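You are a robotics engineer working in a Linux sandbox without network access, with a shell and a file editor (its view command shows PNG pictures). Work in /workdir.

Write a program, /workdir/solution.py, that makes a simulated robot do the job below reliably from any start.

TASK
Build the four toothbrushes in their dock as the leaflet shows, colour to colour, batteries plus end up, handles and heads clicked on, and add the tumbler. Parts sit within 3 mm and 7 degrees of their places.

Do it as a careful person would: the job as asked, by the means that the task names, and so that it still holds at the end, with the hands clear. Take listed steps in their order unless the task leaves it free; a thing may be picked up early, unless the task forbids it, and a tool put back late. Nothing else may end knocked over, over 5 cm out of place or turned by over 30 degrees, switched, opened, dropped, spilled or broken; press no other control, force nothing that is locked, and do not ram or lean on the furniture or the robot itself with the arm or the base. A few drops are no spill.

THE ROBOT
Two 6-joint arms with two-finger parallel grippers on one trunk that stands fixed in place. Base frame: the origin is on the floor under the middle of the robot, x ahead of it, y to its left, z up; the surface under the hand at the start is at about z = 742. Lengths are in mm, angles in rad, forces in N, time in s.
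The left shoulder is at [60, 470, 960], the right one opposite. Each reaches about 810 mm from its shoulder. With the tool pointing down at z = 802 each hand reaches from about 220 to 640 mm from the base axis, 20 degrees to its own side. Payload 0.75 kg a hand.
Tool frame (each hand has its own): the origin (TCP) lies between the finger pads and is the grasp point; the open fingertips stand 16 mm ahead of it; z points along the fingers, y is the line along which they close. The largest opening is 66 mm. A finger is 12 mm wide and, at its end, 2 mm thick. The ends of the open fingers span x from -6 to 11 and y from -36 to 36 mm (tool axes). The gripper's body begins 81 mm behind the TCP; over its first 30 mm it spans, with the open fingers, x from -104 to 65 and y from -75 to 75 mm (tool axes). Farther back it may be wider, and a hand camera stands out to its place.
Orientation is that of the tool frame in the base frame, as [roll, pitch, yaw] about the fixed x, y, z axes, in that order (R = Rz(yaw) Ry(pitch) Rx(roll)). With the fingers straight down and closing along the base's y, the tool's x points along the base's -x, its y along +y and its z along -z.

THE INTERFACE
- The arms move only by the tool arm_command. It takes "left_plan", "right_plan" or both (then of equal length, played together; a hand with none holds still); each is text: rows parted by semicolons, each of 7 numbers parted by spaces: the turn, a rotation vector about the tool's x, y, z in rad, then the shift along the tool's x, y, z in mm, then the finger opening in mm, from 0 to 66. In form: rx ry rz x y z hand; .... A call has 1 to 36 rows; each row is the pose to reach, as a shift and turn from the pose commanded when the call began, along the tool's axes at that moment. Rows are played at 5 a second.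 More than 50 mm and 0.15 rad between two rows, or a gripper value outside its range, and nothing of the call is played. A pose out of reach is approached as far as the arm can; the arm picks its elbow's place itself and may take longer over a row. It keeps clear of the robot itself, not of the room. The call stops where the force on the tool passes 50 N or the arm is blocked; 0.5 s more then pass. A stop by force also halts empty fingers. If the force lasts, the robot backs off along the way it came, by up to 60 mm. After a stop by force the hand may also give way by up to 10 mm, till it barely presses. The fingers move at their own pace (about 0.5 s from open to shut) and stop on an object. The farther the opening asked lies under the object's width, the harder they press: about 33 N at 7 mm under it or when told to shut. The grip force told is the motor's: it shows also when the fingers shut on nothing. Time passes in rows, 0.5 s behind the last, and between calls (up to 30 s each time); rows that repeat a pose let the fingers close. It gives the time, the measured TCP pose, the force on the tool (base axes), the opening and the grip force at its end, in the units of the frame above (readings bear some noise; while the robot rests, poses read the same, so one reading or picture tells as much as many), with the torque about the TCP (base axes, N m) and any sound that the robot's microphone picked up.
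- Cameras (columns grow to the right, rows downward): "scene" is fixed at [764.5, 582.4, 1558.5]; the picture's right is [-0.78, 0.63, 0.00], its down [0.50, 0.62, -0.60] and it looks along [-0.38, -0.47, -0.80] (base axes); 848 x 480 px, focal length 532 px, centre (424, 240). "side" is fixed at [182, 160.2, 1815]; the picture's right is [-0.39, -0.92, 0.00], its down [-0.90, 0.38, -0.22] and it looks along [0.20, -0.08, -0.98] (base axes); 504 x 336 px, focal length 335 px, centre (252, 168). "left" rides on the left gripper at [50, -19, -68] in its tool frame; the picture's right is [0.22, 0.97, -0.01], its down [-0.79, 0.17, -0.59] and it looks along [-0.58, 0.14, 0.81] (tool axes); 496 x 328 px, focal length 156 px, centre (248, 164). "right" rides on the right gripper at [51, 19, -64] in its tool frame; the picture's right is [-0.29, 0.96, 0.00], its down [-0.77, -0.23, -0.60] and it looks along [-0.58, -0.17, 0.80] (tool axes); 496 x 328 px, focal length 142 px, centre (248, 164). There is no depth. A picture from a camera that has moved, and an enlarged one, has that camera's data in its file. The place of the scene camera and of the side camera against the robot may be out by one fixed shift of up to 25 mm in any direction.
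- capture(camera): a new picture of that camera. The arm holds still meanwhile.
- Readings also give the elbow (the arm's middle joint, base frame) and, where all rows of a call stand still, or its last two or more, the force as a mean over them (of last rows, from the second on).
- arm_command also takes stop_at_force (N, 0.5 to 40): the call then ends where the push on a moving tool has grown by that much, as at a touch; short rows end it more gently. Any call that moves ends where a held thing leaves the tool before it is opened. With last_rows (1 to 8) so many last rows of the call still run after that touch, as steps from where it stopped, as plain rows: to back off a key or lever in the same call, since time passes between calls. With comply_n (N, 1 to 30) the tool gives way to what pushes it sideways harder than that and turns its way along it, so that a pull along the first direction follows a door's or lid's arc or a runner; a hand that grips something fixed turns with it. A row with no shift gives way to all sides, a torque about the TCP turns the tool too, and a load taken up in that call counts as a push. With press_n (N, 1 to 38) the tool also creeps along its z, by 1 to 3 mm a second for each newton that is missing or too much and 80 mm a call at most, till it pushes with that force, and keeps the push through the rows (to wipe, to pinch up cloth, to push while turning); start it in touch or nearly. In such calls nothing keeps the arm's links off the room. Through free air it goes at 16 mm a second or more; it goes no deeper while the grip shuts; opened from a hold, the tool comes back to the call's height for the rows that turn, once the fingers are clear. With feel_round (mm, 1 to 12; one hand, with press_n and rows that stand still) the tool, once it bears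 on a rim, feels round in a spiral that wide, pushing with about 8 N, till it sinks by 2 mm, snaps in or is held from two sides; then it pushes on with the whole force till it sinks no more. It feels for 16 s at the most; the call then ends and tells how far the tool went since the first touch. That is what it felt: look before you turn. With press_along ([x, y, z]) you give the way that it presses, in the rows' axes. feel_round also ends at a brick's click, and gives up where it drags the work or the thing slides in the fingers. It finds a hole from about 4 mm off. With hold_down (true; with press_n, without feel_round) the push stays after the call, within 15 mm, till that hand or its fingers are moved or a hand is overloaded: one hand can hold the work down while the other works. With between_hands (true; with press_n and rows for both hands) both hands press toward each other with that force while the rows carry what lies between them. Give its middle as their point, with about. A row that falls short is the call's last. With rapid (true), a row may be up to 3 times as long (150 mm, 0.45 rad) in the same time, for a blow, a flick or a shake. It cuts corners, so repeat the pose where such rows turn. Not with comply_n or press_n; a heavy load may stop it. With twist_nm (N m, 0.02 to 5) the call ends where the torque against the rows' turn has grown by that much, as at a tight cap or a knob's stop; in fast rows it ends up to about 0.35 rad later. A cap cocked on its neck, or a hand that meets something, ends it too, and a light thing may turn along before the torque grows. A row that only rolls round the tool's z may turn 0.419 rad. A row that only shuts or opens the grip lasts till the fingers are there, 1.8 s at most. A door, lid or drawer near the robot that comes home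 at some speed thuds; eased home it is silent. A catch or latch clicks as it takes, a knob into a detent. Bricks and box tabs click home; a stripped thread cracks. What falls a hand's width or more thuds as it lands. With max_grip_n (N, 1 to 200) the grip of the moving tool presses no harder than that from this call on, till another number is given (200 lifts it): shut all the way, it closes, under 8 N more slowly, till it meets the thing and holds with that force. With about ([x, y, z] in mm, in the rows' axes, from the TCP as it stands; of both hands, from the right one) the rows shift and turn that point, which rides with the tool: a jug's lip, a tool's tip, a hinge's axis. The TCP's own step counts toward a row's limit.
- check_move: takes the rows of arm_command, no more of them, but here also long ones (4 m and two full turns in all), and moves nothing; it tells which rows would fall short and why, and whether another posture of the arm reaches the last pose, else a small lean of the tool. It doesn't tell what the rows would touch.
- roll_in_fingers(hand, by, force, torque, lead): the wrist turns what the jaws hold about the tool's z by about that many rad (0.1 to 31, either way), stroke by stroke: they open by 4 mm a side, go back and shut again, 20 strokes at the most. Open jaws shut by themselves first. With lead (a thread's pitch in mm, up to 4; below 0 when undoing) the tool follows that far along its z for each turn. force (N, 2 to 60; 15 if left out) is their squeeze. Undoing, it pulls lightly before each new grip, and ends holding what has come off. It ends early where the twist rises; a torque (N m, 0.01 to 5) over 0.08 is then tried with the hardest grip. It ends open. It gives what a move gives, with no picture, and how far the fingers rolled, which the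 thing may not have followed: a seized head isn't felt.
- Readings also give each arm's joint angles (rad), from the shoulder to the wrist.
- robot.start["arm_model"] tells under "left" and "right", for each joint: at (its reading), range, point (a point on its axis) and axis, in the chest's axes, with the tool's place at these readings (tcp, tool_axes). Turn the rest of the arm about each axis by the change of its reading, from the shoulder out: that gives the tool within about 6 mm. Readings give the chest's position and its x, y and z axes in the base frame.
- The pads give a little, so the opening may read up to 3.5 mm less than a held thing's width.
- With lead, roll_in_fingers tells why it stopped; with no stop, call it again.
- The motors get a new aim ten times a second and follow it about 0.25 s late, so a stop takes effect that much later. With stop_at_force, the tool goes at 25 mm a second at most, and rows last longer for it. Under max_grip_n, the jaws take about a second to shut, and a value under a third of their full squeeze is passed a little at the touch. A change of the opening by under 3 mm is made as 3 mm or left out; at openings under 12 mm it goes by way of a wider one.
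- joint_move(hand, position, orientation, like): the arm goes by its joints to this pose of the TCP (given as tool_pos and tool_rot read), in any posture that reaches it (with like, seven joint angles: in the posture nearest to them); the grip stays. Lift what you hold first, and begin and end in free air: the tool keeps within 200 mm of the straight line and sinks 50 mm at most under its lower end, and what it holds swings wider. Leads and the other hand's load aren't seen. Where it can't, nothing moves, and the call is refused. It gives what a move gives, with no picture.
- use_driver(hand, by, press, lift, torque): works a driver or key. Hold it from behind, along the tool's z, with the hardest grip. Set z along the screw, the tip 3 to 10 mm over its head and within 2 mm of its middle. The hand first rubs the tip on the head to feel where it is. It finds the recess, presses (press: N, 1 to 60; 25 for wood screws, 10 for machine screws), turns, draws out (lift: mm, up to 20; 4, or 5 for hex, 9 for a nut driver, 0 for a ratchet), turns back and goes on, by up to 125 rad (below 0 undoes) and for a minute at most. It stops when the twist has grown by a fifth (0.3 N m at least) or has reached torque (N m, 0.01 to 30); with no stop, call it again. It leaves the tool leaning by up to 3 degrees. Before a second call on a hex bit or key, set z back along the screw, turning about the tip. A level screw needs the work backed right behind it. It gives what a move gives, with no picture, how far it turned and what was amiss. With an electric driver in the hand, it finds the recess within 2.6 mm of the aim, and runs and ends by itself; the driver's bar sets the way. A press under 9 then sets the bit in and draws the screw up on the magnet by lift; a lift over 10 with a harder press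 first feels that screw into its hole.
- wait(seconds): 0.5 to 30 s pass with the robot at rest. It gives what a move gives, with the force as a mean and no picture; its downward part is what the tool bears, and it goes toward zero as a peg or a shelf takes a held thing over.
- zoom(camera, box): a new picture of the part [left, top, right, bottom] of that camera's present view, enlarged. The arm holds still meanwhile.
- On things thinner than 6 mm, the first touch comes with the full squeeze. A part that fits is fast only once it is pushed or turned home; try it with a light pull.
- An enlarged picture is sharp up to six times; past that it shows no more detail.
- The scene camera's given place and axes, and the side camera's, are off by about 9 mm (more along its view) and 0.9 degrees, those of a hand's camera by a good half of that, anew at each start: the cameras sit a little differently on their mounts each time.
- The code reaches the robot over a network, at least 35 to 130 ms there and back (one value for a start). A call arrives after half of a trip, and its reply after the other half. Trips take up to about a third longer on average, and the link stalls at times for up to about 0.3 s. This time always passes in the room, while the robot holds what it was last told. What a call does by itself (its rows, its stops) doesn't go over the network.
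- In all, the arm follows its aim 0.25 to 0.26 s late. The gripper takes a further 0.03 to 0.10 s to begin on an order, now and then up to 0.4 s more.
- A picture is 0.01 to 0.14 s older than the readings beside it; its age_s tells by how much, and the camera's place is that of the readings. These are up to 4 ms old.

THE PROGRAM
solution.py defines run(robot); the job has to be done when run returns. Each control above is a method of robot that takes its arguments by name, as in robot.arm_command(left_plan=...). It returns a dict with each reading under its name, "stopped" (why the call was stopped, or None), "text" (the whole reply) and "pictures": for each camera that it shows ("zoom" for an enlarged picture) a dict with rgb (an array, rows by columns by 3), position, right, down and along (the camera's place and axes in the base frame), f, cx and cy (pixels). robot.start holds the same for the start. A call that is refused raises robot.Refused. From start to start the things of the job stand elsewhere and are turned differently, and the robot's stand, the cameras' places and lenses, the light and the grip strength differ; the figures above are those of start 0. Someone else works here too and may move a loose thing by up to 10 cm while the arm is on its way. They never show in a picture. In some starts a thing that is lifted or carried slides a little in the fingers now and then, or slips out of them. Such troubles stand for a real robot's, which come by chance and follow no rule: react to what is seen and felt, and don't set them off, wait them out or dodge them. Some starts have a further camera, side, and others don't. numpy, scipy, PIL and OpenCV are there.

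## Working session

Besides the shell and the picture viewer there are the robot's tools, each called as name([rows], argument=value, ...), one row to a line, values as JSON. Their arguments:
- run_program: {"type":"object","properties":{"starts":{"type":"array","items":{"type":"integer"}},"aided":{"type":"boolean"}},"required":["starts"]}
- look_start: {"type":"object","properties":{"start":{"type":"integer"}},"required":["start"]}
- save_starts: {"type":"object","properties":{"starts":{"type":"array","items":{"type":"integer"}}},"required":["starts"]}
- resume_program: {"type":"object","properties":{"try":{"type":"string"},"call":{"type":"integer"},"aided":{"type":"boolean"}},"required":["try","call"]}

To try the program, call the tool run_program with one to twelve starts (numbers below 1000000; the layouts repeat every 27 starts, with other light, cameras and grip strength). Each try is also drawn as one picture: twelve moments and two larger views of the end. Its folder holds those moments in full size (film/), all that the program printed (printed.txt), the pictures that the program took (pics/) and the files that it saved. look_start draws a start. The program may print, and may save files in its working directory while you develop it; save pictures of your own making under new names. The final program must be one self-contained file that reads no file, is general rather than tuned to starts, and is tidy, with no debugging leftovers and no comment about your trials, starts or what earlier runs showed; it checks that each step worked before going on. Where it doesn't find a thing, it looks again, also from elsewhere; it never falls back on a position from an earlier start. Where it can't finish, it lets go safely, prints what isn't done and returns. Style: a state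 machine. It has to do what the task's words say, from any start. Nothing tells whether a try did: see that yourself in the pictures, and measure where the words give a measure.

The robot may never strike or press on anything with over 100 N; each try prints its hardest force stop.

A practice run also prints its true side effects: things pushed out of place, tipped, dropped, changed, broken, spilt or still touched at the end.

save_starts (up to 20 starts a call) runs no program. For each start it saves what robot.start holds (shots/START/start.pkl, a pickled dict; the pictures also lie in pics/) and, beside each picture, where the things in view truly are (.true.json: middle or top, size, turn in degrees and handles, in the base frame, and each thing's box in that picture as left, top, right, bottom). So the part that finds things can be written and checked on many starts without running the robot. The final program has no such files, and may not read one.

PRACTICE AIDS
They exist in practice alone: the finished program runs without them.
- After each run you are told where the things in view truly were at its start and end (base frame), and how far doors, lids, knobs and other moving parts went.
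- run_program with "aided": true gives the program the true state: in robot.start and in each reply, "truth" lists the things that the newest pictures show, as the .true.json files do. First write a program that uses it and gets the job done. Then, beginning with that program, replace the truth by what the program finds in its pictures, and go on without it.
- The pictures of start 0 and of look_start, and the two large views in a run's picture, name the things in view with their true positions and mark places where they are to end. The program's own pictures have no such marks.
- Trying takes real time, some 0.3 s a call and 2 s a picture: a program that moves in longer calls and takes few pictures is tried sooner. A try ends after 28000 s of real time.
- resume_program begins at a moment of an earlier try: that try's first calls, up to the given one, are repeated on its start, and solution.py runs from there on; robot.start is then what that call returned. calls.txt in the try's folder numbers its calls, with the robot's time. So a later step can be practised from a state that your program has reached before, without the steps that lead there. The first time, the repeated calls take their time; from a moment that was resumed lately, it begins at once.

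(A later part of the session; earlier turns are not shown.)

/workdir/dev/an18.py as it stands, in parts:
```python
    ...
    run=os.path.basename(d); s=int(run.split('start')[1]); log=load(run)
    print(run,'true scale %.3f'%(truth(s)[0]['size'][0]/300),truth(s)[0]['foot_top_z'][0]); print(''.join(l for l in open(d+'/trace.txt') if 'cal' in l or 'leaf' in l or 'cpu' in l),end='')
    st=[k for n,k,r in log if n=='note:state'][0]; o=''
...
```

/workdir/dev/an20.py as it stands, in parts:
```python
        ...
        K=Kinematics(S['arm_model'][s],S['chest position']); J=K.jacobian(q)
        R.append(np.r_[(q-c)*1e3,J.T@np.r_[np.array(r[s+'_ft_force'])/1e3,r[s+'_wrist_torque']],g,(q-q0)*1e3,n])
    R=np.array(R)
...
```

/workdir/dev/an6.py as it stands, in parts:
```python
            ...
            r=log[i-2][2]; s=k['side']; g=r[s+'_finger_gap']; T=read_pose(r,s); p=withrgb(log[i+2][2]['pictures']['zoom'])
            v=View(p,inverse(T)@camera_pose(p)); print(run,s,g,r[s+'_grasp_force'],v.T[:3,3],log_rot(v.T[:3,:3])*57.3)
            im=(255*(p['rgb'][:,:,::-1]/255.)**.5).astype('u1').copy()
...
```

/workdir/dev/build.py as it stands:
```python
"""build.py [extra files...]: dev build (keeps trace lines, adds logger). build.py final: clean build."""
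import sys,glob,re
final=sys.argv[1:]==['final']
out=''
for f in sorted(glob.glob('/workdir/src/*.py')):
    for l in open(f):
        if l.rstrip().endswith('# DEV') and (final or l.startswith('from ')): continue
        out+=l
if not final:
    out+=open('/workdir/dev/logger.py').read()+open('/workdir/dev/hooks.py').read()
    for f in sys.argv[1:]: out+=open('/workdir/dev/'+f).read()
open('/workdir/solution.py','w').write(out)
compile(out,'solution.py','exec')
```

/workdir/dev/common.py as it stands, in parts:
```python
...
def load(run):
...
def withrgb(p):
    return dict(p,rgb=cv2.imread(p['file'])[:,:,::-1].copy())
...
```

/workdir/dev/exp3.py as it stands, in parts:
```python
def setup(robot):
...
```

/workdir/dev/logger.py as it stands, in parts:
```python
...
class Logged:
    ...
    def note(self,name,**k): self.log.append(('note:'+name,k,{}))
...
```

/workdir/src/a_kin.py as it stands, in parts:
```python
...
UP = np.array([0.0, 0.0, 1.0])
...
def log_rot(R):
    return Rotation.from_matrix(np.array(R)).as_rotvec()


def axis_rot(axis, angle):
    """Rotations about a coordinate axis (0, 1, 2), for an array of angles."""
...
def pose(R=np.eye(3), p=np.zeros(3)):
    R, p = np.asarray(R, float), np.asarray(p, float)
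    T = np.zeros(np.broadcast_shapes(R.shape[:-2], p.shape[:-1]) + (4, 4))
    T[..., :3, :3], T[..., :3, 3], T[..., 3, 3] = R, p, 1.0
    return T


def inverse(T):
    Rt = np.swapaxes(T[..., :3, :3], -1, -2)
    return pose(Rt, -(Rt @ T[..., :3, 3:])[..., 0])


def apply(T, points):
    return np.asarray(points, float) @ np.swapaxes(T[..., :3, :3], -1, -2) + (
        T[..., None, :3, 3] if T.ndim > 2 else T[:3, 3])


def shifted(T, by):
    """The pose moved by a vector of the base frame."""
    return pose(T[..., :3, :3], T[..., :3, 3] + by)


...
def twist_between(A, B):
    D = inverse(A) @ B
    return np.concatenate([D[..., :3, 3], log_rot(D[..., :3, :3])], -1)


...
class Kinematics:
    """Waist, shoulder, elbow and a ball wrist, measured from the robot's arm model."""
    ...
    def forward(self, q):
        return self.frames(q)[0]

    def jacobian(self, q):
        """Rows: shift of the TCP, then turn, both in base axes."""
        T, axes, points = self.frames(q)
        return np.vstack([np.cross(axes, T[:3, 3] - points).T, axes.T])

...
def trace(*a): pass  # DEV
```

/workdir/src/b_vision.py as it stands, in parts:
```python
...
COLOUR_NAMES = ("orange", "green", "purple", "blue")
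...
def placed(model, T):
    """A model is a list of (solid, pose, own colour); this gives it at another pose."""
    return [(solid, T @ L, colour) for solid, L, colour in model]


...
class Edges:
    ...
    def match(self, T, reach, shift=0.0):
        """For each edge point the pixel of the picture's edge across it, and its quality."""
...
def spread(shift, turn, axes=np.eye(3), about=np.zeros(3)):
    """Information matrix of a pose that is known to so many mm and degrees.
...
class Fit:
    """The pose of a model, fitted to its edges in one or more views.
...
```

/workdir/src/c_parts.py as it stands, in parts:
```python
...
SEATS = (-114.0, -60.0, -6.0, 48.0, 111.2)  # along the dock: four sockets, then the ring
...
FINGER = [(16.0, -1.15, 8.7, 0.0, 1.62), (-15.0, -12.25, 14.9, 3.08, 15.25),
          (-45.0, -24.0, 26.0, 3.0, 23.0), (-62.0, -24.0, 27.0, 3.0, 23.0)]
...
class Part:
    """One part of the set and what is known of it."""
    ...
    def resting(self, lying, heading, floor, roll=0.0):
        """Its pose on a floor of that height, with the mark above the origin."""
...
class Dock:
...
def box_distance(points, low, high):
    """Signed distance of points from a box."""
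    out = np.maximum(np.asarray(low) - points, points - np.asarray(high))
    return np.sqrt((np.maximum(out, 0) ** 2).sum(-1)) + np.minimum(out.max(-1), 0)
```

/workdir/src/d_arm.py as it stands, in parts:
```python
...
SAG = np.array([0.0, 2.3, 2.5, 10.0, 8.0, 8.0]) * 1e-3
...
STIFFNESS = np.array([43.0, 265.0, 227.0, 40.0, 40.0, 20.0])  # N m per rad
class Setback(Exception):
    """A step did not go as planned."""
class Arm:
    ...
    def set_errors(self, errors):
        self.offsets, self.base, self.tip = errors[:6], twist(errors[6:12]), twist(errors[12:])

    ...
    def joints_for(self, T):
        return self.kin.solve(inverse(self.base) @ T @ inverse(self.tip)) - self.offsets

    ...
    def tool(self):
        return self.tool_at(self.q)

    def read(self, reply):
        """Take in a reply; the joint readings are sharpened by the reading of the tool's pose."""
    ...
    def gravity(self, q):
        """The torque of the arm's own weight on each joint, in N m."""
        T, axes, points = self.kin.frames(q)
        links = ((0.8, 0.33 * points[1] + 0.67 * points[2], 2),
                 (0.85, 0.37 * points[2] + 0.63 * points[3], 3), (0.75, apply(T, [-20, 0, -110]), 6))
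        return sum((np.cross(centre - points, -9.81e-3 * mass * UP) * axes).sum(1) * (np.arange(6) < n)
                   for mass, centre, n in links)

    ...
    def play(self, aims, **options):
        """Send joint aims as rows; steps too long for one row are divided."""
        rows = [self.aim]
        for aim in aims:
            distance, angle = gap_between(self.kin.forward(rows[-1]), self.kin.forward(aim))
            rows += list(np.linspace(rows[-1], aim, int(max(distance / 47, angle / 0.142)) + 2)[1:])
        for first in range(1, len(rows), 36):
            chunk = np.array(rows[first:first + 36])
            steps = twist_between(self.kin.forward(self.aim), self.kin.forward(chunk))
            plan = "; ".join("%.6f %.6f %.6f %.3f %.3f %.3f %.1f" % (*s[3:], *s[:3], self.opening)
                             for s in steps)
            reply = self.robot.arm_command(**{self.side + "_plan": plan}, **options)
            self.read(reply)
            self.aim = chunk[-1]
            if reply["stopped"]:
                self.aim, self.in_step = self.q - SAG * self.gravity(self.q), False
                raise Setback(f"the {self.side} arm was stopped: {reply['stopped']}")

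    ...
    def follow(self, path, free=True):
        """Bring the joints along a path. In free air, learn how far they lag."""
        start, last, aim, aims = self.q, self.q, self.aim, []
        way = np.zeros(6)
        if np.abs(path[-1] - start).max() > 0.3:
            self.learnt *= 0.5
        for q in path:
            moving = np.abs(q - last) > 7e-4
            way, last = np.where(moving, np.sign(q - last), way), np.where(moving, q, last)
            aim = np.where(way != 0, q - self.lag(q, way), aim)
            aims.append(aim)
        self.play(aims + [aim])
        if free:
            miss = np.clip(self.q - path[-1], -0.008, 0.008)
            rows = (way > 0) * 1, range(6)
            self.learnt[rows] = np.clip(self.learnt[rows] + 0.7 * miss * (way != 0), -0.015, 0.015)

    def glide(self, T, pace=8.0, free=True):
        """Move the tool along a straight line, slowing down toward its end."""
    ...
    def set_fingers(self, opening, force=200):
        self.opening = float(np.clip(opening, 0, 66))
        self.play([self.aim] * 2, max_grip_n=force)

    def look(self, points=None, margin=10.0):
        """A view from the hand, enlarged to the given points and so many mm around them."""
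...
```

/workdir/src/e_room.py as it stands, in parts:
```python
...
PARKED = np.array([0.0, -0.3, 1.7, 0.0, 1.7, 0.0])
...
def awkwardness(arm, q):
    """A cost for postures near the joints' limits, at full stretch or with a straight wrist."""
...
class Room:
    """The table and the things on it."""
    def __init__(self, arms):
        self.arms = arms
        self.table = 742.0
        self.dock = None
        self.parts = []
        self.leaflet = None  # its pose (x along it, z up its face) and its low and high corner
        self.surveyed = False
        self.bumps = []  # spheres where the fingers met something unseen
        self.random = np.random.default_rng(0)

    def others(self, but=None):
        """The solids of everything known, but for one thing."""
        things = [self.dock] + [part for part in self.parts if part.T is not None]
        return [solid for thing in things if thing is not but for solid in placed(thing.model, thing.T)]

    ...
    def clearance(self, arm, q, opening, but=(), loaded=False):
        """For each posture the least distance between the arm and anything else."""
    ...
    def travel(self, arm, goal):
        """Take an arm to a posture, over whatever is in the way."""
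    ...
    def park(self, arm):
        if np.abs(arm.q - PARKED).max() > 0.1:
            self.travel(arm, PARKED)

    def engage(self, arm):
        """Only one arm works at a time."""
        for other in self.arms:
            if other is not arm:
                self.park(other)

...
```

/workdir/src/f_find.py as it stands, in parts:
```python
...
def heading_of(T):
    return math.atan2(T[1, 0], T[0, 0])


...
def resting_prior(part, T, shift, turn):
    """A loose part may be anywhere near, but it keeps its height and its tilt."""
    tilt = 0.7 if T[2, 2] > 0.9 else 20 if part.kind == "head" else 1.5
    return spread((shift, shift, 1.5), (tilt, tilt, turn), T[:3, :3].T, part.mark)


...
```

View /workdir/v/a.png

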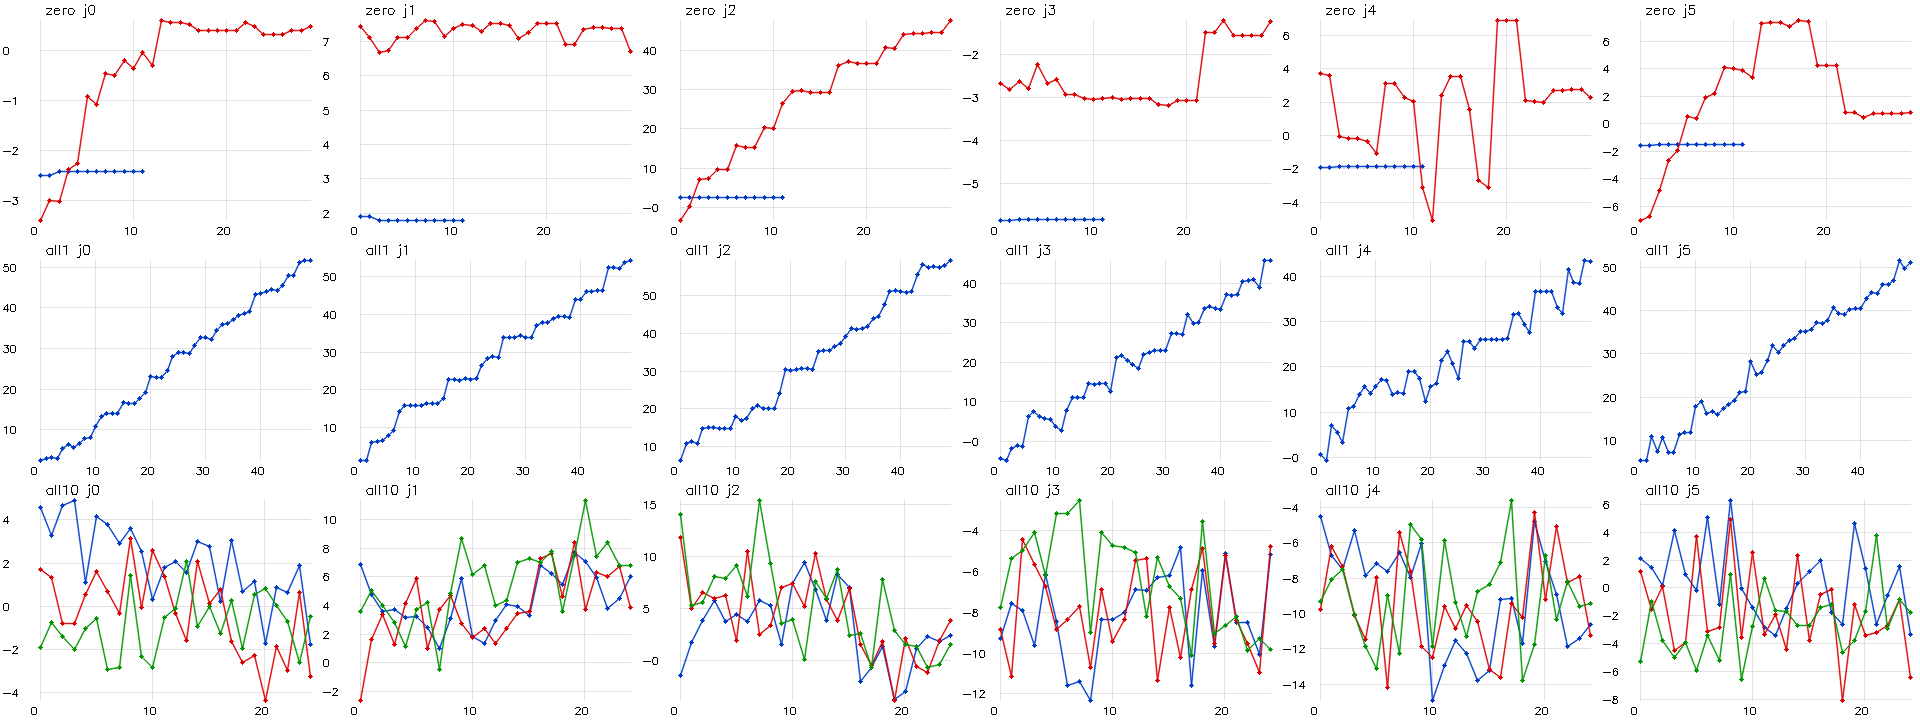

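```bash
cd /workdir/dev && cat > an22.py <<'E'
from common import *
from f_find import *
log=load('008_start0'); S=log[0][2]; K=Kinematics(S['arm_model']['left'],S['chest position']); out=[k for n,k,r in log if n=='note:ramps'][0]['out']; q0=np.array([0.5,0.2,1.2,0.2,1.3,0.3])
for n in ('elbow','all1','all10','all10b','all10c'):
    o=out[n]/1e3; E=twist_between(K.forward(q0+o[:,:6]),K.forward(q0+o[:,6:]))*[1,1,1,1e3,1e3,1e3]; t=np.arange(len(E)); E=E-np.c_[t,1+0*t]@np.polyfit(t,E,1)
    print(n,E.std(0),'ac1',(E[1:]*E[:-1]).mean(0)/E.var(0),'ac2',(E[2:]*E[:-2]).mean(0)/E.var(0))
E
python an22.py
```

```text
elbow [0.76 0.3  0.94 1.23 2.89 3.4 ] ac1 [0.67 0.4  0.68 0.72 0.59 0.88] ac2 [0.47 0.18 0.45 0.45 0.28 0.73]
all1 [0.63 0.58 0.81 2.09 3.87 1.62] ac1 [0.42 0.46 0.46 0.33 0.37 0.3 ] ac2 [ 0.18  0.03  0.21 -0.03  0.1   0.08]
all10 [0.51 0.45 0.55 2.2  1.76 2.19] ac1 [ 0.01  0.55  0.24 -0.16 -0.18 -0.23] ac2 [-0.15  0.4   0.1   0.39 -0.16 -0.2 ]
all10b [0.54 0.28 0.67 2.29 1.63 2.09] ac1 [ 0.4  -0.02  0.17 -0.36 -0.16 -0.62] ac2 [ 0.33 -0.22  0.25  0.11 -0.05 -0.03]
all10c [0.62 0.53 0.8  2.49 2.82 1.78] ac1 [ 0.26 -0.06  0.25 -0.1   0.12 -0.25] ac2 [-0.42  0.05 -0.14 -0.23 -0.04 -0.01]
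```

```bash
cd /workdir && sed -i 's/self.learnt\[rows\] + 0.7 \* miss/self.learnt[rows] + 0.25 * miss/; s/self.learnt \*= 0.5/self.learnt *= 0.7/' src/d_arm.py && cat > src/g_plan.py <<'E'
from f_find import *  # DEV


# ----------------------------------------------------------------------------
# Choosing a hand, a grip and, where no grip suits both ends, a stop on the way
# ----------------------------------------------------------------------------

# Per kind: the height on the part down to which the fingertips go, how far they reach past its
# axis, its width there, the squeeze in N, and the angles between the fingers and its axis.
GRIPS = {"barrel": (22.5, 9.0, 26.8, 200, (0, 12, 24, 36, 48, 60, -15, -30)),
         "battery": (35.0, 8.0, 14.4, 200, (0, 12, 24, 36, 48, 60, -15, -30)),
         "handle": (36.0, 8.0, 26.5, 200, (0, 25, 45, 52, 60, 68, 76, 90, 110, 125, -60, -90, -120)),
         "head": (8.0, 8.0, 14.0, 200, (0, 12, 24, 36, 48, 60, -15, -30)),
         "tumbler": (56.0, 12.0, 54.0, 15, (0, 12, 24, 36, 48, 60, -15, -30))}
PAD_MIDDLE = 3.0  # the fingers' middle line, along the tool's x
SPINS = np.arange(24) * np.pi / 12
PLAY = 13.0  # how much wider than a part the fingers open
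RISE = 55.0  # a hand comes and goes straight down and up over this height
STOP_COST = 4.0


def grips_of(part):
    """The poses that the part may have in the tool's frame, and a cost for each."""
    lowest, past, _, _, tilts = GRIPS[part.kind]
    tilt = np.radians(tilts)
    height = lowest * part.scale + past * np.abs(np.cos(tilt)) + 5 * np.abs(np.sin(tilt))
    R = axis_rot(1, np.pi + tilt)
    return (pose(R, (PAD_MIDDLE, 0, FINGER[0][0] - past) - height[:, None] * R[:, :, 2]),
            0.5 * (tilt - (1.0 if part.kind == "handle" else 0.3)) ** 2)


def opening_for(part):
    return min(GRIPS[part.kind][2] * part.scale + PLAY, 66.0)


def tool_poses(T, grips, spins):
    """The tool's poses for a part at T, for each grip and each spin about the part's axis."""
    return T @ pose(axis_rot(2, spins)) @ inverse(grips)[:, None]


def reach_costs(room, arm, part, tools, rise=RISE):
    """What it costs to come down to each of these tool poses and open the fingers there."""
    flat = tools.reshape(-1, 4, 4)
    q = np.array([arm.joints_for(shifted(flat, share * rise * UP)) for share in (0, 0.4, 1)])
    cost = awkwardness(arm, q).max(0) + 4 * np.abs(flat[:, 2, 1])
    cost[(np.abs(q[2] - q[0]).max(1) > 0.8) | (np.abs(flat[:, 2, 1]) > 0.3) | (flat[:, 2, 2] > -0.2)] = np.inf
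    usable = np.flatnonzero(np.isfinite(cost))
    if len(usable):
        but = [other for other in room.parts if other is part or (
            other.seat is not None and np.linalg.norm(other.T[:2, 3] - flat[:, :2, 3].mean(0)) < 20)]
        in_dock = np.abs(apply(inverse(room.dock.T), flat[:, :3, 3].mean(0))[:2] / (130, 15)).max() < 1
        free = room.clearance(arm, q[:, usable].reshape(-1, 6), opening_for(part),
                              but + [room.dock] * int(in_dock)).reshape(3, -1).min(0)
        cost[usable] += np.where(free > 1, 12 / (np.clip(free, 1, 25) + 1), np.inf)
    return cost.reshape(tools.shape[:-2])


def spins_at(T):
    """Spins to try; for a lying part, one of them has the fingers close level."""
    return SPINS + (math.atan2(T[2, 1], T[2, 0]) if T[2, 2] < 0.9 else 0.0)


def stops_for(room, part):
    """Poses in which the part could be set down to be taken anew."""
    lying = part.T is None or part.T[2, 2] < 0.9
    spheres = room.spheres([part])
    grid = np.array([(x, y, room.table) for x in range(290, 570, 20) for y in range(-400, 401, 20)])
    free = (np.linalg.norm(grid[:, None, :2] - spheres[:, :2], axis=2) - spheres[:, 3]).min(1)
    free = np.minimum(free, box_distance(apply(inverse(room.dock.T), grid), (-155, -46, -9), (155, 46, 9)))
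    if room.leaflet:
        free = np.minimum(free, box_distance(apply(inverse(room.leaflet[0]), grid), *room.leaflet[1:]))
    for spot in room.taken:
        free[np.linalg.norm(grid[:, :2] - spot[:2], axis=1) < 45] = 0
    stops = []
    while free.max() > (58 if lying else 25 + part.bulk[:, 3].max()) and len(stops) < 60:
        spot = grid[np.argmax(np.minimum(free, 80) - np.abs(grid[:, 1]) / 40)]
        free[np.linalg.norm(grid - spot, axis=1) < 90] = 0
        for heading in SPINS[::3] if lying or part.kind == "head" else (0.0,):
            stops.append(shifted(part.resting(lying, heading, 0.0), spot))
    return stops


class Leg:
    """One carry: the hand, the part's pose in it, and the stop it goes to (None for its seat)."""

    def __init__(self, arm, grip, stop):
        self.arm, self.grip, self.stop = arm, grip, stop


def plan_leg(room, part, goal):
    """The first carry on the cheapest way of a part to its goal."""
    grips, grip_cost = grips_of(part)
    spins = spins_at(part.T)

    def table(T, spins):
        return np.array([reach_costs(room, arm, part, tool_poses(T, grips, spins)) + grip_cost[:, None]
                         for arm in room.arms])

    def any_spin(cost):
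        """All parts but the heads are round and may end with any spin."""
        return cost if part.kind == "head" else np.broadcast_to(cost.min(-1, keepdims=True), cost.shape)

    taking, seating = table(part.T, spins), any_spin(table(goal, spins))
    stops, onward = [], seating[None]
    if (taking + seating).min() > 2 * STOP_COST:
        stops = stops_for(room, part)
    if stops:
        at_stops = np.array([table(T, spins) for T in stops])
        for _ in range(3):
            from_stops = (at_stops + onward.min(0)).min((1, 2, 3), keepdims=True)
            onward = np.concatenate([seating[None], any_spin(at_stops) + from_stops + STOP_COST])
    total = taking + onward
    if not np.isfinite(total.min()):
        raise Setback(f"no hand can bring the {part} to its place")
    end, side, grip, spin = np.unravel_index(total.argmin(), total.shape)
    trace("plan", part, "end", end, "side", side, "tilt", GRIPS[part.kind][4][grip], "cost", total.min(), taking[side, grip, spin], "direct", (taking + seating).min())  # DEV
    return Leg(room.arms[side], grips[grip] @ pose(axis_rot(2, -spins[spin])), ([None] + stops)[end])
E
python - <<'E'
p='/workdir/src/e_room.py'; s=open(p).read()
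s=s.replace('''        self.random = np''','''        self.taken = []  # places on the table that turned out not to be bare
        self.random = np''')
open(p,'w').write(s)
E
cat > dev/exp5.py <<'E'
SEATZ={'barrel':(16,35.3),'battery':(21,61.4),'handle':(53,61.4),'head':(134,151.5),'tumbler':(16,26)}
def tru(r,part):
    L=[t for n,k,x in r.log[::-1][:3] for t in x.get('truth',[]) if t['name'].endswith(part.kind) and (part.colour>3 or COLOUR_NAMES[part.colour] in t['name'])]
    return [(t['centre'],t['yaw'],t['tilt'],t['foot_top_z']) for t in L][:4]
def sound(r):
    x=[x for n,k,x in r.log if n=='arm_command'][-1]; return [l for l in x['text'].split('\n') if not re.match('left_|right_|time|chest',l)]
def settle(arm,G,point,tol,n=4):
    for k in range(n):
        arm.glide(G); e=apply(arm.tool,point)-apply(G,point)
        if np.hypot(*e[:2])<tol and abs(e[2])<2: break
    trace('  settle',k,e)
def inhand(room,arm,view=None):
    p=arm.held; T=arm.tool@arm.grip; view=view or arm.look(p.spheres(T)[:,:3],p.bulk[:,3].max()+8)
    f=Fit([view],p.model,T,spread((3,1,3),(2,5,4),arm.grip[:3,:3].T,apply(inverse(arm.grip),[3,0,8])),search=5)
    new=inverse(arm.tool)@f.T; D=new@inverse(arm.grip); trace('  inhand',f.share,f.count,D[:3,3],np.degrees(log_rot(D[:3,:3])),'gap',arm.gap); arm.grip=new
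def pick(room,part,leg):
    arm=leg.arm; room.engage(arm); arm.set_fingers(opening_for(part)); room.travel(arm,arm.joints_for(shifted(part.T@inverse(leg.grip),RISE*UP)))
    v=arm.look(part.spheres(part.T)[:,:3],part.bulk[:,3].max()+10); f=Fit([v],part.model,part.T,resting_prior(part,part.T,5,10),room.others(part),8)
    trace('  look',f.share,f.count,f.T[:3,3]-part.T[:3,3],np.degrees(heading_of(f.T)),tru(arm.robot,part))
    if f.share<.5: raise Setback('gone')
    part.T=f.T; G=part.T@inverse(leg.grip); arm.glide(shifted(G,30*UP),12); settle(arm,G,[0,0,8],1.2)
    arm.set_fingers(0,GRIPS[part.kind][3]); trace('  shut',arm.gap,arm.robot.log[-1][2][arm.side+'_grasp_force'])
    arm.held,arm.grip=part,inverse(arm.tool)@part.T; part.T=None
    arm.glide(shifted(G,RISE*UP),12,False); inhand(room,arm)
def push(arm,F):
    J=arm.kin.jacobian(arm.q); return J[:3].T@(-F*1e-3*UP)/STIFFNESS
def put(room,arm,goal,rim,mode=0):
    part=arm.held; robot=arm.robot; spins=spins_at(goal) if part.kind!='head' else np.zeros(1)
    c=reach_costs(room,arm,part,tool_poses(goal,arm.grip[None],spins))[0]; goal=goal@pose(axis_rot(2,spins[c.argmin()])); trace('  put cost',c.min())
    at=lambda h: shifted(goal@inverse(arm.grip),h*UP); pos=lambda:(arm.tool@arm.grip)[:3,3]-goal[:3,3]
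    room.travel(arm,arm.joints_for(at(rim+35))); arm.glide(at(rim+(20 if part.kind=='handle' else 10)))
    if rim:
        v=arm.look(np.vstack([part.spheres(arm.tool@arm.grip)[:,:3],goal[:3,3]*[1,1,0]+UP*(room.table+25)]),60); 
        f=Fit([v],room.dock.model,room.dock.T,spread(2,.5),room.others(room.dock)+placed(part.model,arm.tool@arm.grip),5); g2=f.T@inverse(room.dock.T)@goal; trace('  dock',f.share,f.count,g2[:3,3]-goal[:3,3]); goal=shifted(goal,g2[:3,3]-goal[:3,3])
        v=arm.look(np.vstack([part.spheres(arm.tool@arm.grip)[:,:3],goal[:3,3]]),22); inhand(room,arm,v)
        host=[p for p in room.parts if p.seat is not None and p.kind=={'battery':'barrel','handle':'barrel','head':'handle'}.get(part.kind) and np.linalg.norm(p.T[:2,3]-goal[:2,3])<10]
        for h in host:
            T=f.T@inverse(room.dock.T)@h.T; g=Fit([v],h.model,T,spread(.7,.5),room.others(h)+placed(part.model,arm.tool@arm.grip),3); d=(g.T@inverse(T)@goal)[:3,3]-goal[:3,3]; trace('  host',g.share,g.count,d); goal=shifted(goal,d*[1,1,0])
        for k in range(5):
            settle(arm,at(rim+3.5),arm.grip[:3,3],0.9); arm.glide(at(rim-6),3,False); trace('  enter',pos()-rim*UP,arm.force)
            if pos()[2]<rim-3.5: break
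    arm.glide(at(6 if part.kind=='battery' else -1.5),6,False); trace('  down',pos(),arm.force,sound(robot))
    if rim and part.kind in ('barrel','handle','head') and mode<3:
        a0=arm.aim.copy(); n=arm.clicks
        for F in (3,6,10,14,18,22,26,30)[:2 if part.kind=='barrel' else 9]:
            arm.play(list(np.linspace(arm.aim,a0+push(arm,F),4)[1:])+[a0+push(arm,F)]*2); trace('  push',F,pos(),arm.force,sound(robot))
            robot.note('push',lag=arm.q-arm.aim,tau=arm.kin.jacobian(arm.q).T@np.r_[arm.force/1e3,robot.log[-1][2][arm.side+'_wrist_torque']])
            if arm.clicks>n or abs(arm.force[2])>36: break
        arm.play(np.linspace(arm.aim,arm.q-SAG*arm.gravity(arm.q),4)[1:])
    inhand(room,arm); trace('  end',pos()); arm.set_fingers(opening_for(part)); part.T=goal; arm.held=None
    arm.glide(shifted(arm.tool,RISE*UP),10)
    v=arm.look(part.spheres(part.T)[:,:3],25); f=Fit([v],part.model,part.T,spread((1.5,1.5,5),(1,1,10)),room.others(part),5); trace('  after',f.share,f.count,f.T[:3,3]-goal[:3,3],tru(robot,part))
def main(robot):
    STIFFNESS[:]=(150,265,227,70,80,38)
    arms,room=setup(robot); s=room.dock.scale; room.parts[0].T
    T=robot.start['truth']; t0=T[0]; E=room.dock.T@inverse(pose(axis_rot(2,heading_of(room.dock.T)),[*t0['centre'][:2],t0['foot_top_z'][0]]))
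    for p in room.parts:
        for t in T:
            if p.T is None and t['name'].endswith(p.kind) and (p.colour>3 or COLOUR_NAMES[p.colour] in t['name']) and p.kind!='handle':
                P=E@pose(axis_rot(2,np.radians(t['yaw'])),[*t['centre'][:2],t['foot_top_z'][0]])
                if all(o.T is None or np.linalg.norm(o.T[:3,3]-P[:3,3])>15 for o in room.parts): p.T=P
    for kind in ('barrel','battery','handle','head','tumbler'):
        for i,part in enumerate([p for p in room.parts if p.kind==kind]):
            if part.T is None: continue
            seat=4 if kind=='tumbler' else i; z,rim=SEATZ[kind]; goal=room.dock.T@pose(p=[SEATS[seat]*s,0,z*s])
            try:
                while part.seat is None:
                    leg=plan_leg(room,part,goal); pick(room,part,leg)
                    if leg.stop is None: put(room,leg.arm,goal,(rim-z)*s); part.seat=seat
                    else: put(room,leg.arm,leg.stop,0)
            except Setback as e:
                print(part,e); trace('SETBACK',e); a=leg.arm; a.held=None
                try: a.set_fingers(opening_for(part)); a.glide(shifted(a.tool,40*UP))
                except Setback: pass
    for a in arms: room.park(a)
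E
python dev/build.py exp3.py exp5.py; cd dev; cat > state.py <<'E'
from common import *
import g_plan,f_find
from g_plan import *
class Fake:
    def __init__(s,S): s.start=dict(S,pictures={c:withrgb(p) for c,p in S['pictures'].items()})
def restore(run):
    log=load(run); r=Fake(log[0][2]); st=[k for n,k,_ in log if n=='note:state'][0]
    arms=[Arm(r,s) for s in ('left','right')]; room=Room(arms)
    for a,e in zip(arms,st['x'][:36].reshape(2,18)): a.set_errors(e); a.q=PARKED.copy()
    room.dock=Dock(*st['dock']); room.table=room.dock.T[2,3]; room.leaflet=st['leaflet']; room.surveyed=True
    for k,c,T,_ in st['parts']: p=Part(k,c,room.dock.scale); p.T=T; room.parts.append(p)
    return log,room
E
cat > an23.py <<'E'
from state import *
import time
g_plan.trace=lambda *a: print(' '.join('%.1f'%x if isinstance(x,float) else str(x) for x in a[1:] if x not in ('end','side','tilt','cost','direct')),end=' | ')
Z={'barrel':16,'battery':21,'handle':53,'head':134,'tumbler':16}
for run in ('006_start0','006_start2','006_start5','006_start9'):
    log,room=restore(run); s=room.dock.scale; t=time.time()
    for kind in Z:
        for i,part in enumerate([p for p in room.parts if p.kind==kind]):
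            seat=4 if kind=='tumbler' else i; goal=room.dock.T@pose(p=[SEATS[seat]*s,0,Z[kind]*s])
            try:
                for _ in range(4):
                    if part.T is None: break
                    leg=plan_leg(room,part,goal); part.T=leg.stop
            except Setback as e: print(e,end=' | ')
            part.T=goal; part.seat=seat
    print('\n',run,time.time()-t)
E
python an23.py
```

```text
orange barrel 0 0 0 1.1 0.6 1.1 | green barrel 0 0 0 1.1 0.6 1.1 | blue barrel 0 0 24 1.2 0.6 1.2 | battery 0 0 12 1.0 0.5 1.0 | battery 0 0 12 1.0 0.5 1.0 | battery 0 0 24 1.1 0.6 1.1 | battery 0 0 24 1.0 0.6 1.0 | orange handle 0 1 68 4.0 3.2 4.0 | green handle 34 1 90 13.8 3.8 inf | green handle 0 1 68 3.7 2.6 3.7 | purple handle 0 1 76 5.3 3.9 5.3 | no hand can bring the blue handle to its place | orange head 0 1 36 2.3 1.4 2.3 | purple head 0 1 24 1.3 0.7 1.3 | tumbler 0 1 36 3.7 3.1 3.7 | 
 006_start0 2.110459089279175
orange barrel 0 0 24 1.5 0.9 1.5 | green barrel 0 0 12 1.3 0.7 1.3 | purple barrel 0 0 12 1.2 0.7 1.2 | blue barrel 0 0 12 1.2 0.6 1.2 | battery 0 0 24 1.2 0.7 1.2 | battery 0 0 12 1.0 0.5 1.0 | battery 0 0 12 1.0 0.5 1.0 | orange handle 0 1 68 10.2 6.1 10.2 | no hand can bring the green handle to its place | purple handle 0 0 68 4.7 3.7 4.7 | blue handle 36 1 -120 28.4 11.0 inf | blue handle 0 1 68 4.9 3.6 4.9 | green head 0 0 36 3.6 2.1 3.6 | blue head 0 1 36 1.9 1.3 1.9 | 
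 006_start2 2.2186295986175537
orange barrel 0 0 12 1.2 0.6 1.2 | green barrel 0 0 12 1.2 0.6 1.2 | purple barrel 0 0 12 1.2 0.6 1.2 | blue barrel 0 0 24 1.3 0.7 1.3 | battery 0 0 12 1.0 0.6 1.0 | battery 0 0 12 1.0 0.5 1.0 | battery 0 0 12 1.0 0.5 1.0 | battery 0 0 12 1.0 0.5 1.0 | no hand can bring the orange handle to its place | green handle 0 1 68 5.1 3.9 5.1 | purple handle 0 1 68 5.2 4.4 5.2 | blue handle 47 1 90 12.9 2.7 inf | blue handle 0 1 68 3.7 2.9 3.7 | green head 0 1 12 1.5 1.0 1.5 | tumbler 0 1 60 5.0 3.9 5.0 | 
 006_start5 2.056875228881836
orange barrel 0 0 36 4.3 3.5 4.3 | green barrel 0 0 12 1.3 0.7 1.3 | purple barrel 0 0 12 1.2 0.6 1.2 | blue barrel 0 0 24 1.3 0.7 1.3 | battery 0 0 12 1.0 0.5 1.0 | battery 0 0 12 1.0 0.6 1.0 | battery 0 0 24 1.0 0.5 1.0 | orange handle 0 1 68 4.6 3.6 4.6 | green handle 0 1 68 4.4 3.3 4.4 | purple handle 34 1 90 14.7 3.9 inf | purple handle 0 1 68 4.1 3.1 4.1 | blue handle 0 1 68 5.3 4.3 5.3 | green head 0 1 24 1.2 0.8 1.2 | tumbler 0 1 36 1.7 1.0 1.7 | 
 006_start9 1.4623656272888184
```

run_program(starts=[0,9], aided=true)

```text
start 0: the program ran to its end; ended at 459 s after 299 calls; force stops 0; side effects: none; picture: runs/009_start0/film.png
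truly, at the start (base frame, mm): toothbrush dock middle [366.0, -22.0, 759.0], turned -81.0 degrees; orange battery barrel middle [258.0, 176.0, 764.0], turned 24.0 degrees; battery middle [618.0, 312.0, 768.0], turned -140.0 degrees; green battery barrel middle [312.0, 230.0, 764.0], turned -35.0 degrees; battery middle [366.0, 389.0, 768.0], turned 170.0 degrees; purple battery barrel middle [237.0, 447.0, 764.0], turned 21.0 degrees; battery middle [479.0, 9.0, 768.0], turned -65.0 degrees; blue battery barrel middle [570.0, 445.0, 764.0], turned 138.0 degrees; battery middle [398.0, 266.0, 768.0], turned 128.0 degrees; rinsing tumbler middle [474.0, 111.0, 780.0], turned 51.0 degrees; orange motor handle middle [484.0, -225.0, 754.0], turned -170.0 degrees; orange brush head middle [331.0, -275.0, 791.0], turned -109.0 degrees; green motor handle middle [560.0, -149.0, 754.0], turned -104.0 degrees; green brush head middle [330.0, -243.0, 791.0], turned -104.0 degrees; purple motor handle middle [555.0, -352.0, 754.0], turned 158.0 degrees; purple brush head middle [317.0, -355.0, 791.0], turned -110.0 degrees
truly, at the end (base frame, mm): toothbrush dock middle [366.0, -22.0, 759.0], turned -81.0 degrees; orange battery barrel middle [349.0, 89.0, 781.0], turned -19.0 degrees; battery middle [349.0, 89.0, 792.0], turned 167.0 degrees; green battery barrel middle [358.0, 38.0, 781.0], turned -68.0 degrees; battery middle [358.0, 38.0, 792.0], turned -139.0 degrees; purple battery barrel middle [365.0, -16.0, 781.0], turned 55.0 degrees; battery middle [364.0, -16.0, 792.0], turned -113.0 degrees; blue battery barrel middle [373.0, -69.0, 781.0], turned 33.0 degrees; battery middle [373.0, -69.0, 792.0], turned 175.0 degrees; rinsing tumbler middle [383.0,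 -131.0, 797.0], turned 103.0 degrees; orange motor handle middle [484.0, -225.0, 754.0], turned -170.0 degrees; orange brush head middle [331.0, -275.0, 791.0], turned -109.0 degrees; green motor handle middle [560.0, -149.0, 754.0], turned -104.0 degrees; green brush head middle [330.0, -243.0, 791.0], turned -104.0 degrees; purple motor handle middle [555.0, -352.0, 754.0], turned 158.0 degrees; purple brush head middle [317.0, -355.0, 791.0], turned -110.0 degrees
missing ['purple barrel', 'green head', 'blue head']
orange handle no hand can bring the orange handle to its place
green handle no hand can bring the green handle to its place
purple handle no hand can bring the purple handle to its place
blue handle no hand can bring the blue handle to its place
orange head no hand can bring the orange head to its place
green head no hand can bring the green head to its place
purple head no hand can bring the purple head to its place

start 9: the program ran to its end; ended at 480 s after 375 calls; force stops 0; side effects: none; picture: runs/009_start9/film.png
truly, at the start (base frame, mm): toothbrush dock middle [335.0, -19.0, 761.0], turned -97.0 degrees; orange battery barrel middle [667.0, 251.0, 766.0], turned -43.0 degrees; battery middle [443.0, 462.0, 769.0], turned 70.0 degrees; green battery barrel middle [320.0, 321.0, 766.0], turned 130.0 degrees; battery middle [336.0, 470.0, 769.0], turned 93.0 degrees; purple battery barrel middle [420.0, 169.0, 766.0], turned 2.0 degrees; battery middle [543.0, 212.0, 769.0], turned -76.0 degrees; blue battery barrel middle [500.0, 199.0, 766.0], turned 42.0 degrees; battery middle [297.0, 210.0, 769.0], turned -112.0 degrees; rinsing tumbler middle [519.0, 39.0, 781.0], turned -122.0 degrees; orange motor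 handle middle [480.0, -311.0, 756.0], turned -108.0 degrees; orange brush head middle [222.0, -270.0, 792.0], turned -73.0 degrees; green motor handle middle [346.0, -418.0, 756.0], turned -145.0 degrees; green brush head middle [257.0, -364.0, 792.0], turned -67.0 degrees; purple motor handle middle [453.0, -47.0, 756.0], turned 57.0 degrees; purple brush head middle [221.0, -213.0, 792.0], turned -83.0 degrees
truly, at the end (base frame, mm): toothbrush dock middle [335.0, -19.0, 761.0], turned -97.0 degrees; orange battery barrel middle [349.0, 86.0, 781.0], turned -138.0 degrees; battery middle [341.0, 36.0, 792.0], turned 70.0 degrees; green battery barrel middle [341.0, 36.0, 781.0], turned -31.0 degrees; battery middle [349.0, 86.0, 792.0], turned -77.0 degrees; purple battery barrel middle [335.0, -14.0, 781.0], turned -64.0 degrees; battery middle [328.0, -63.0, 792.0], turned 174.0 degrees; blue battery barrel middle [328.0, -63.0, 781.0], turned -81.0 degrees; battery middle [335.0, -14.0, 792.0], turned 138.0 degrees; rinsing tumbler middle [322.0, -121.0, 796.0], turned -151.0 degrees; orange motor handle middle [480.0, -311.0, 756.0], turned -108.0 degrees; orange brush head middle [222.0, -270.0, 792.0], turned -73.0 degrees; green motor handle middle [346.0, -418.0, 756.0], turned -145.0 degrees; green brush head middle [257.0, -364.0, 792.0], turned -67.0 degrees; purple motor handle middle [453.0, -47.0, 756.0], turned 57.0 degrees; purple brush head middle [221.0, -213.0, 792.0], turned -83.0 degrees
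missing ['orange head', 'purple head', 'blue head', 'battery']
orange handle no hand can bring the orange handle to its place
green handle no hand can bring the green handle to its place
purple handle no hand can bring the purple handle to its place
blue handle no hand can bring the blue handle to its place
orange head no hand can bring the orange head to its place
green head no hand can bring the green head to its place
purple head no hand can bring the purple head to its place
```

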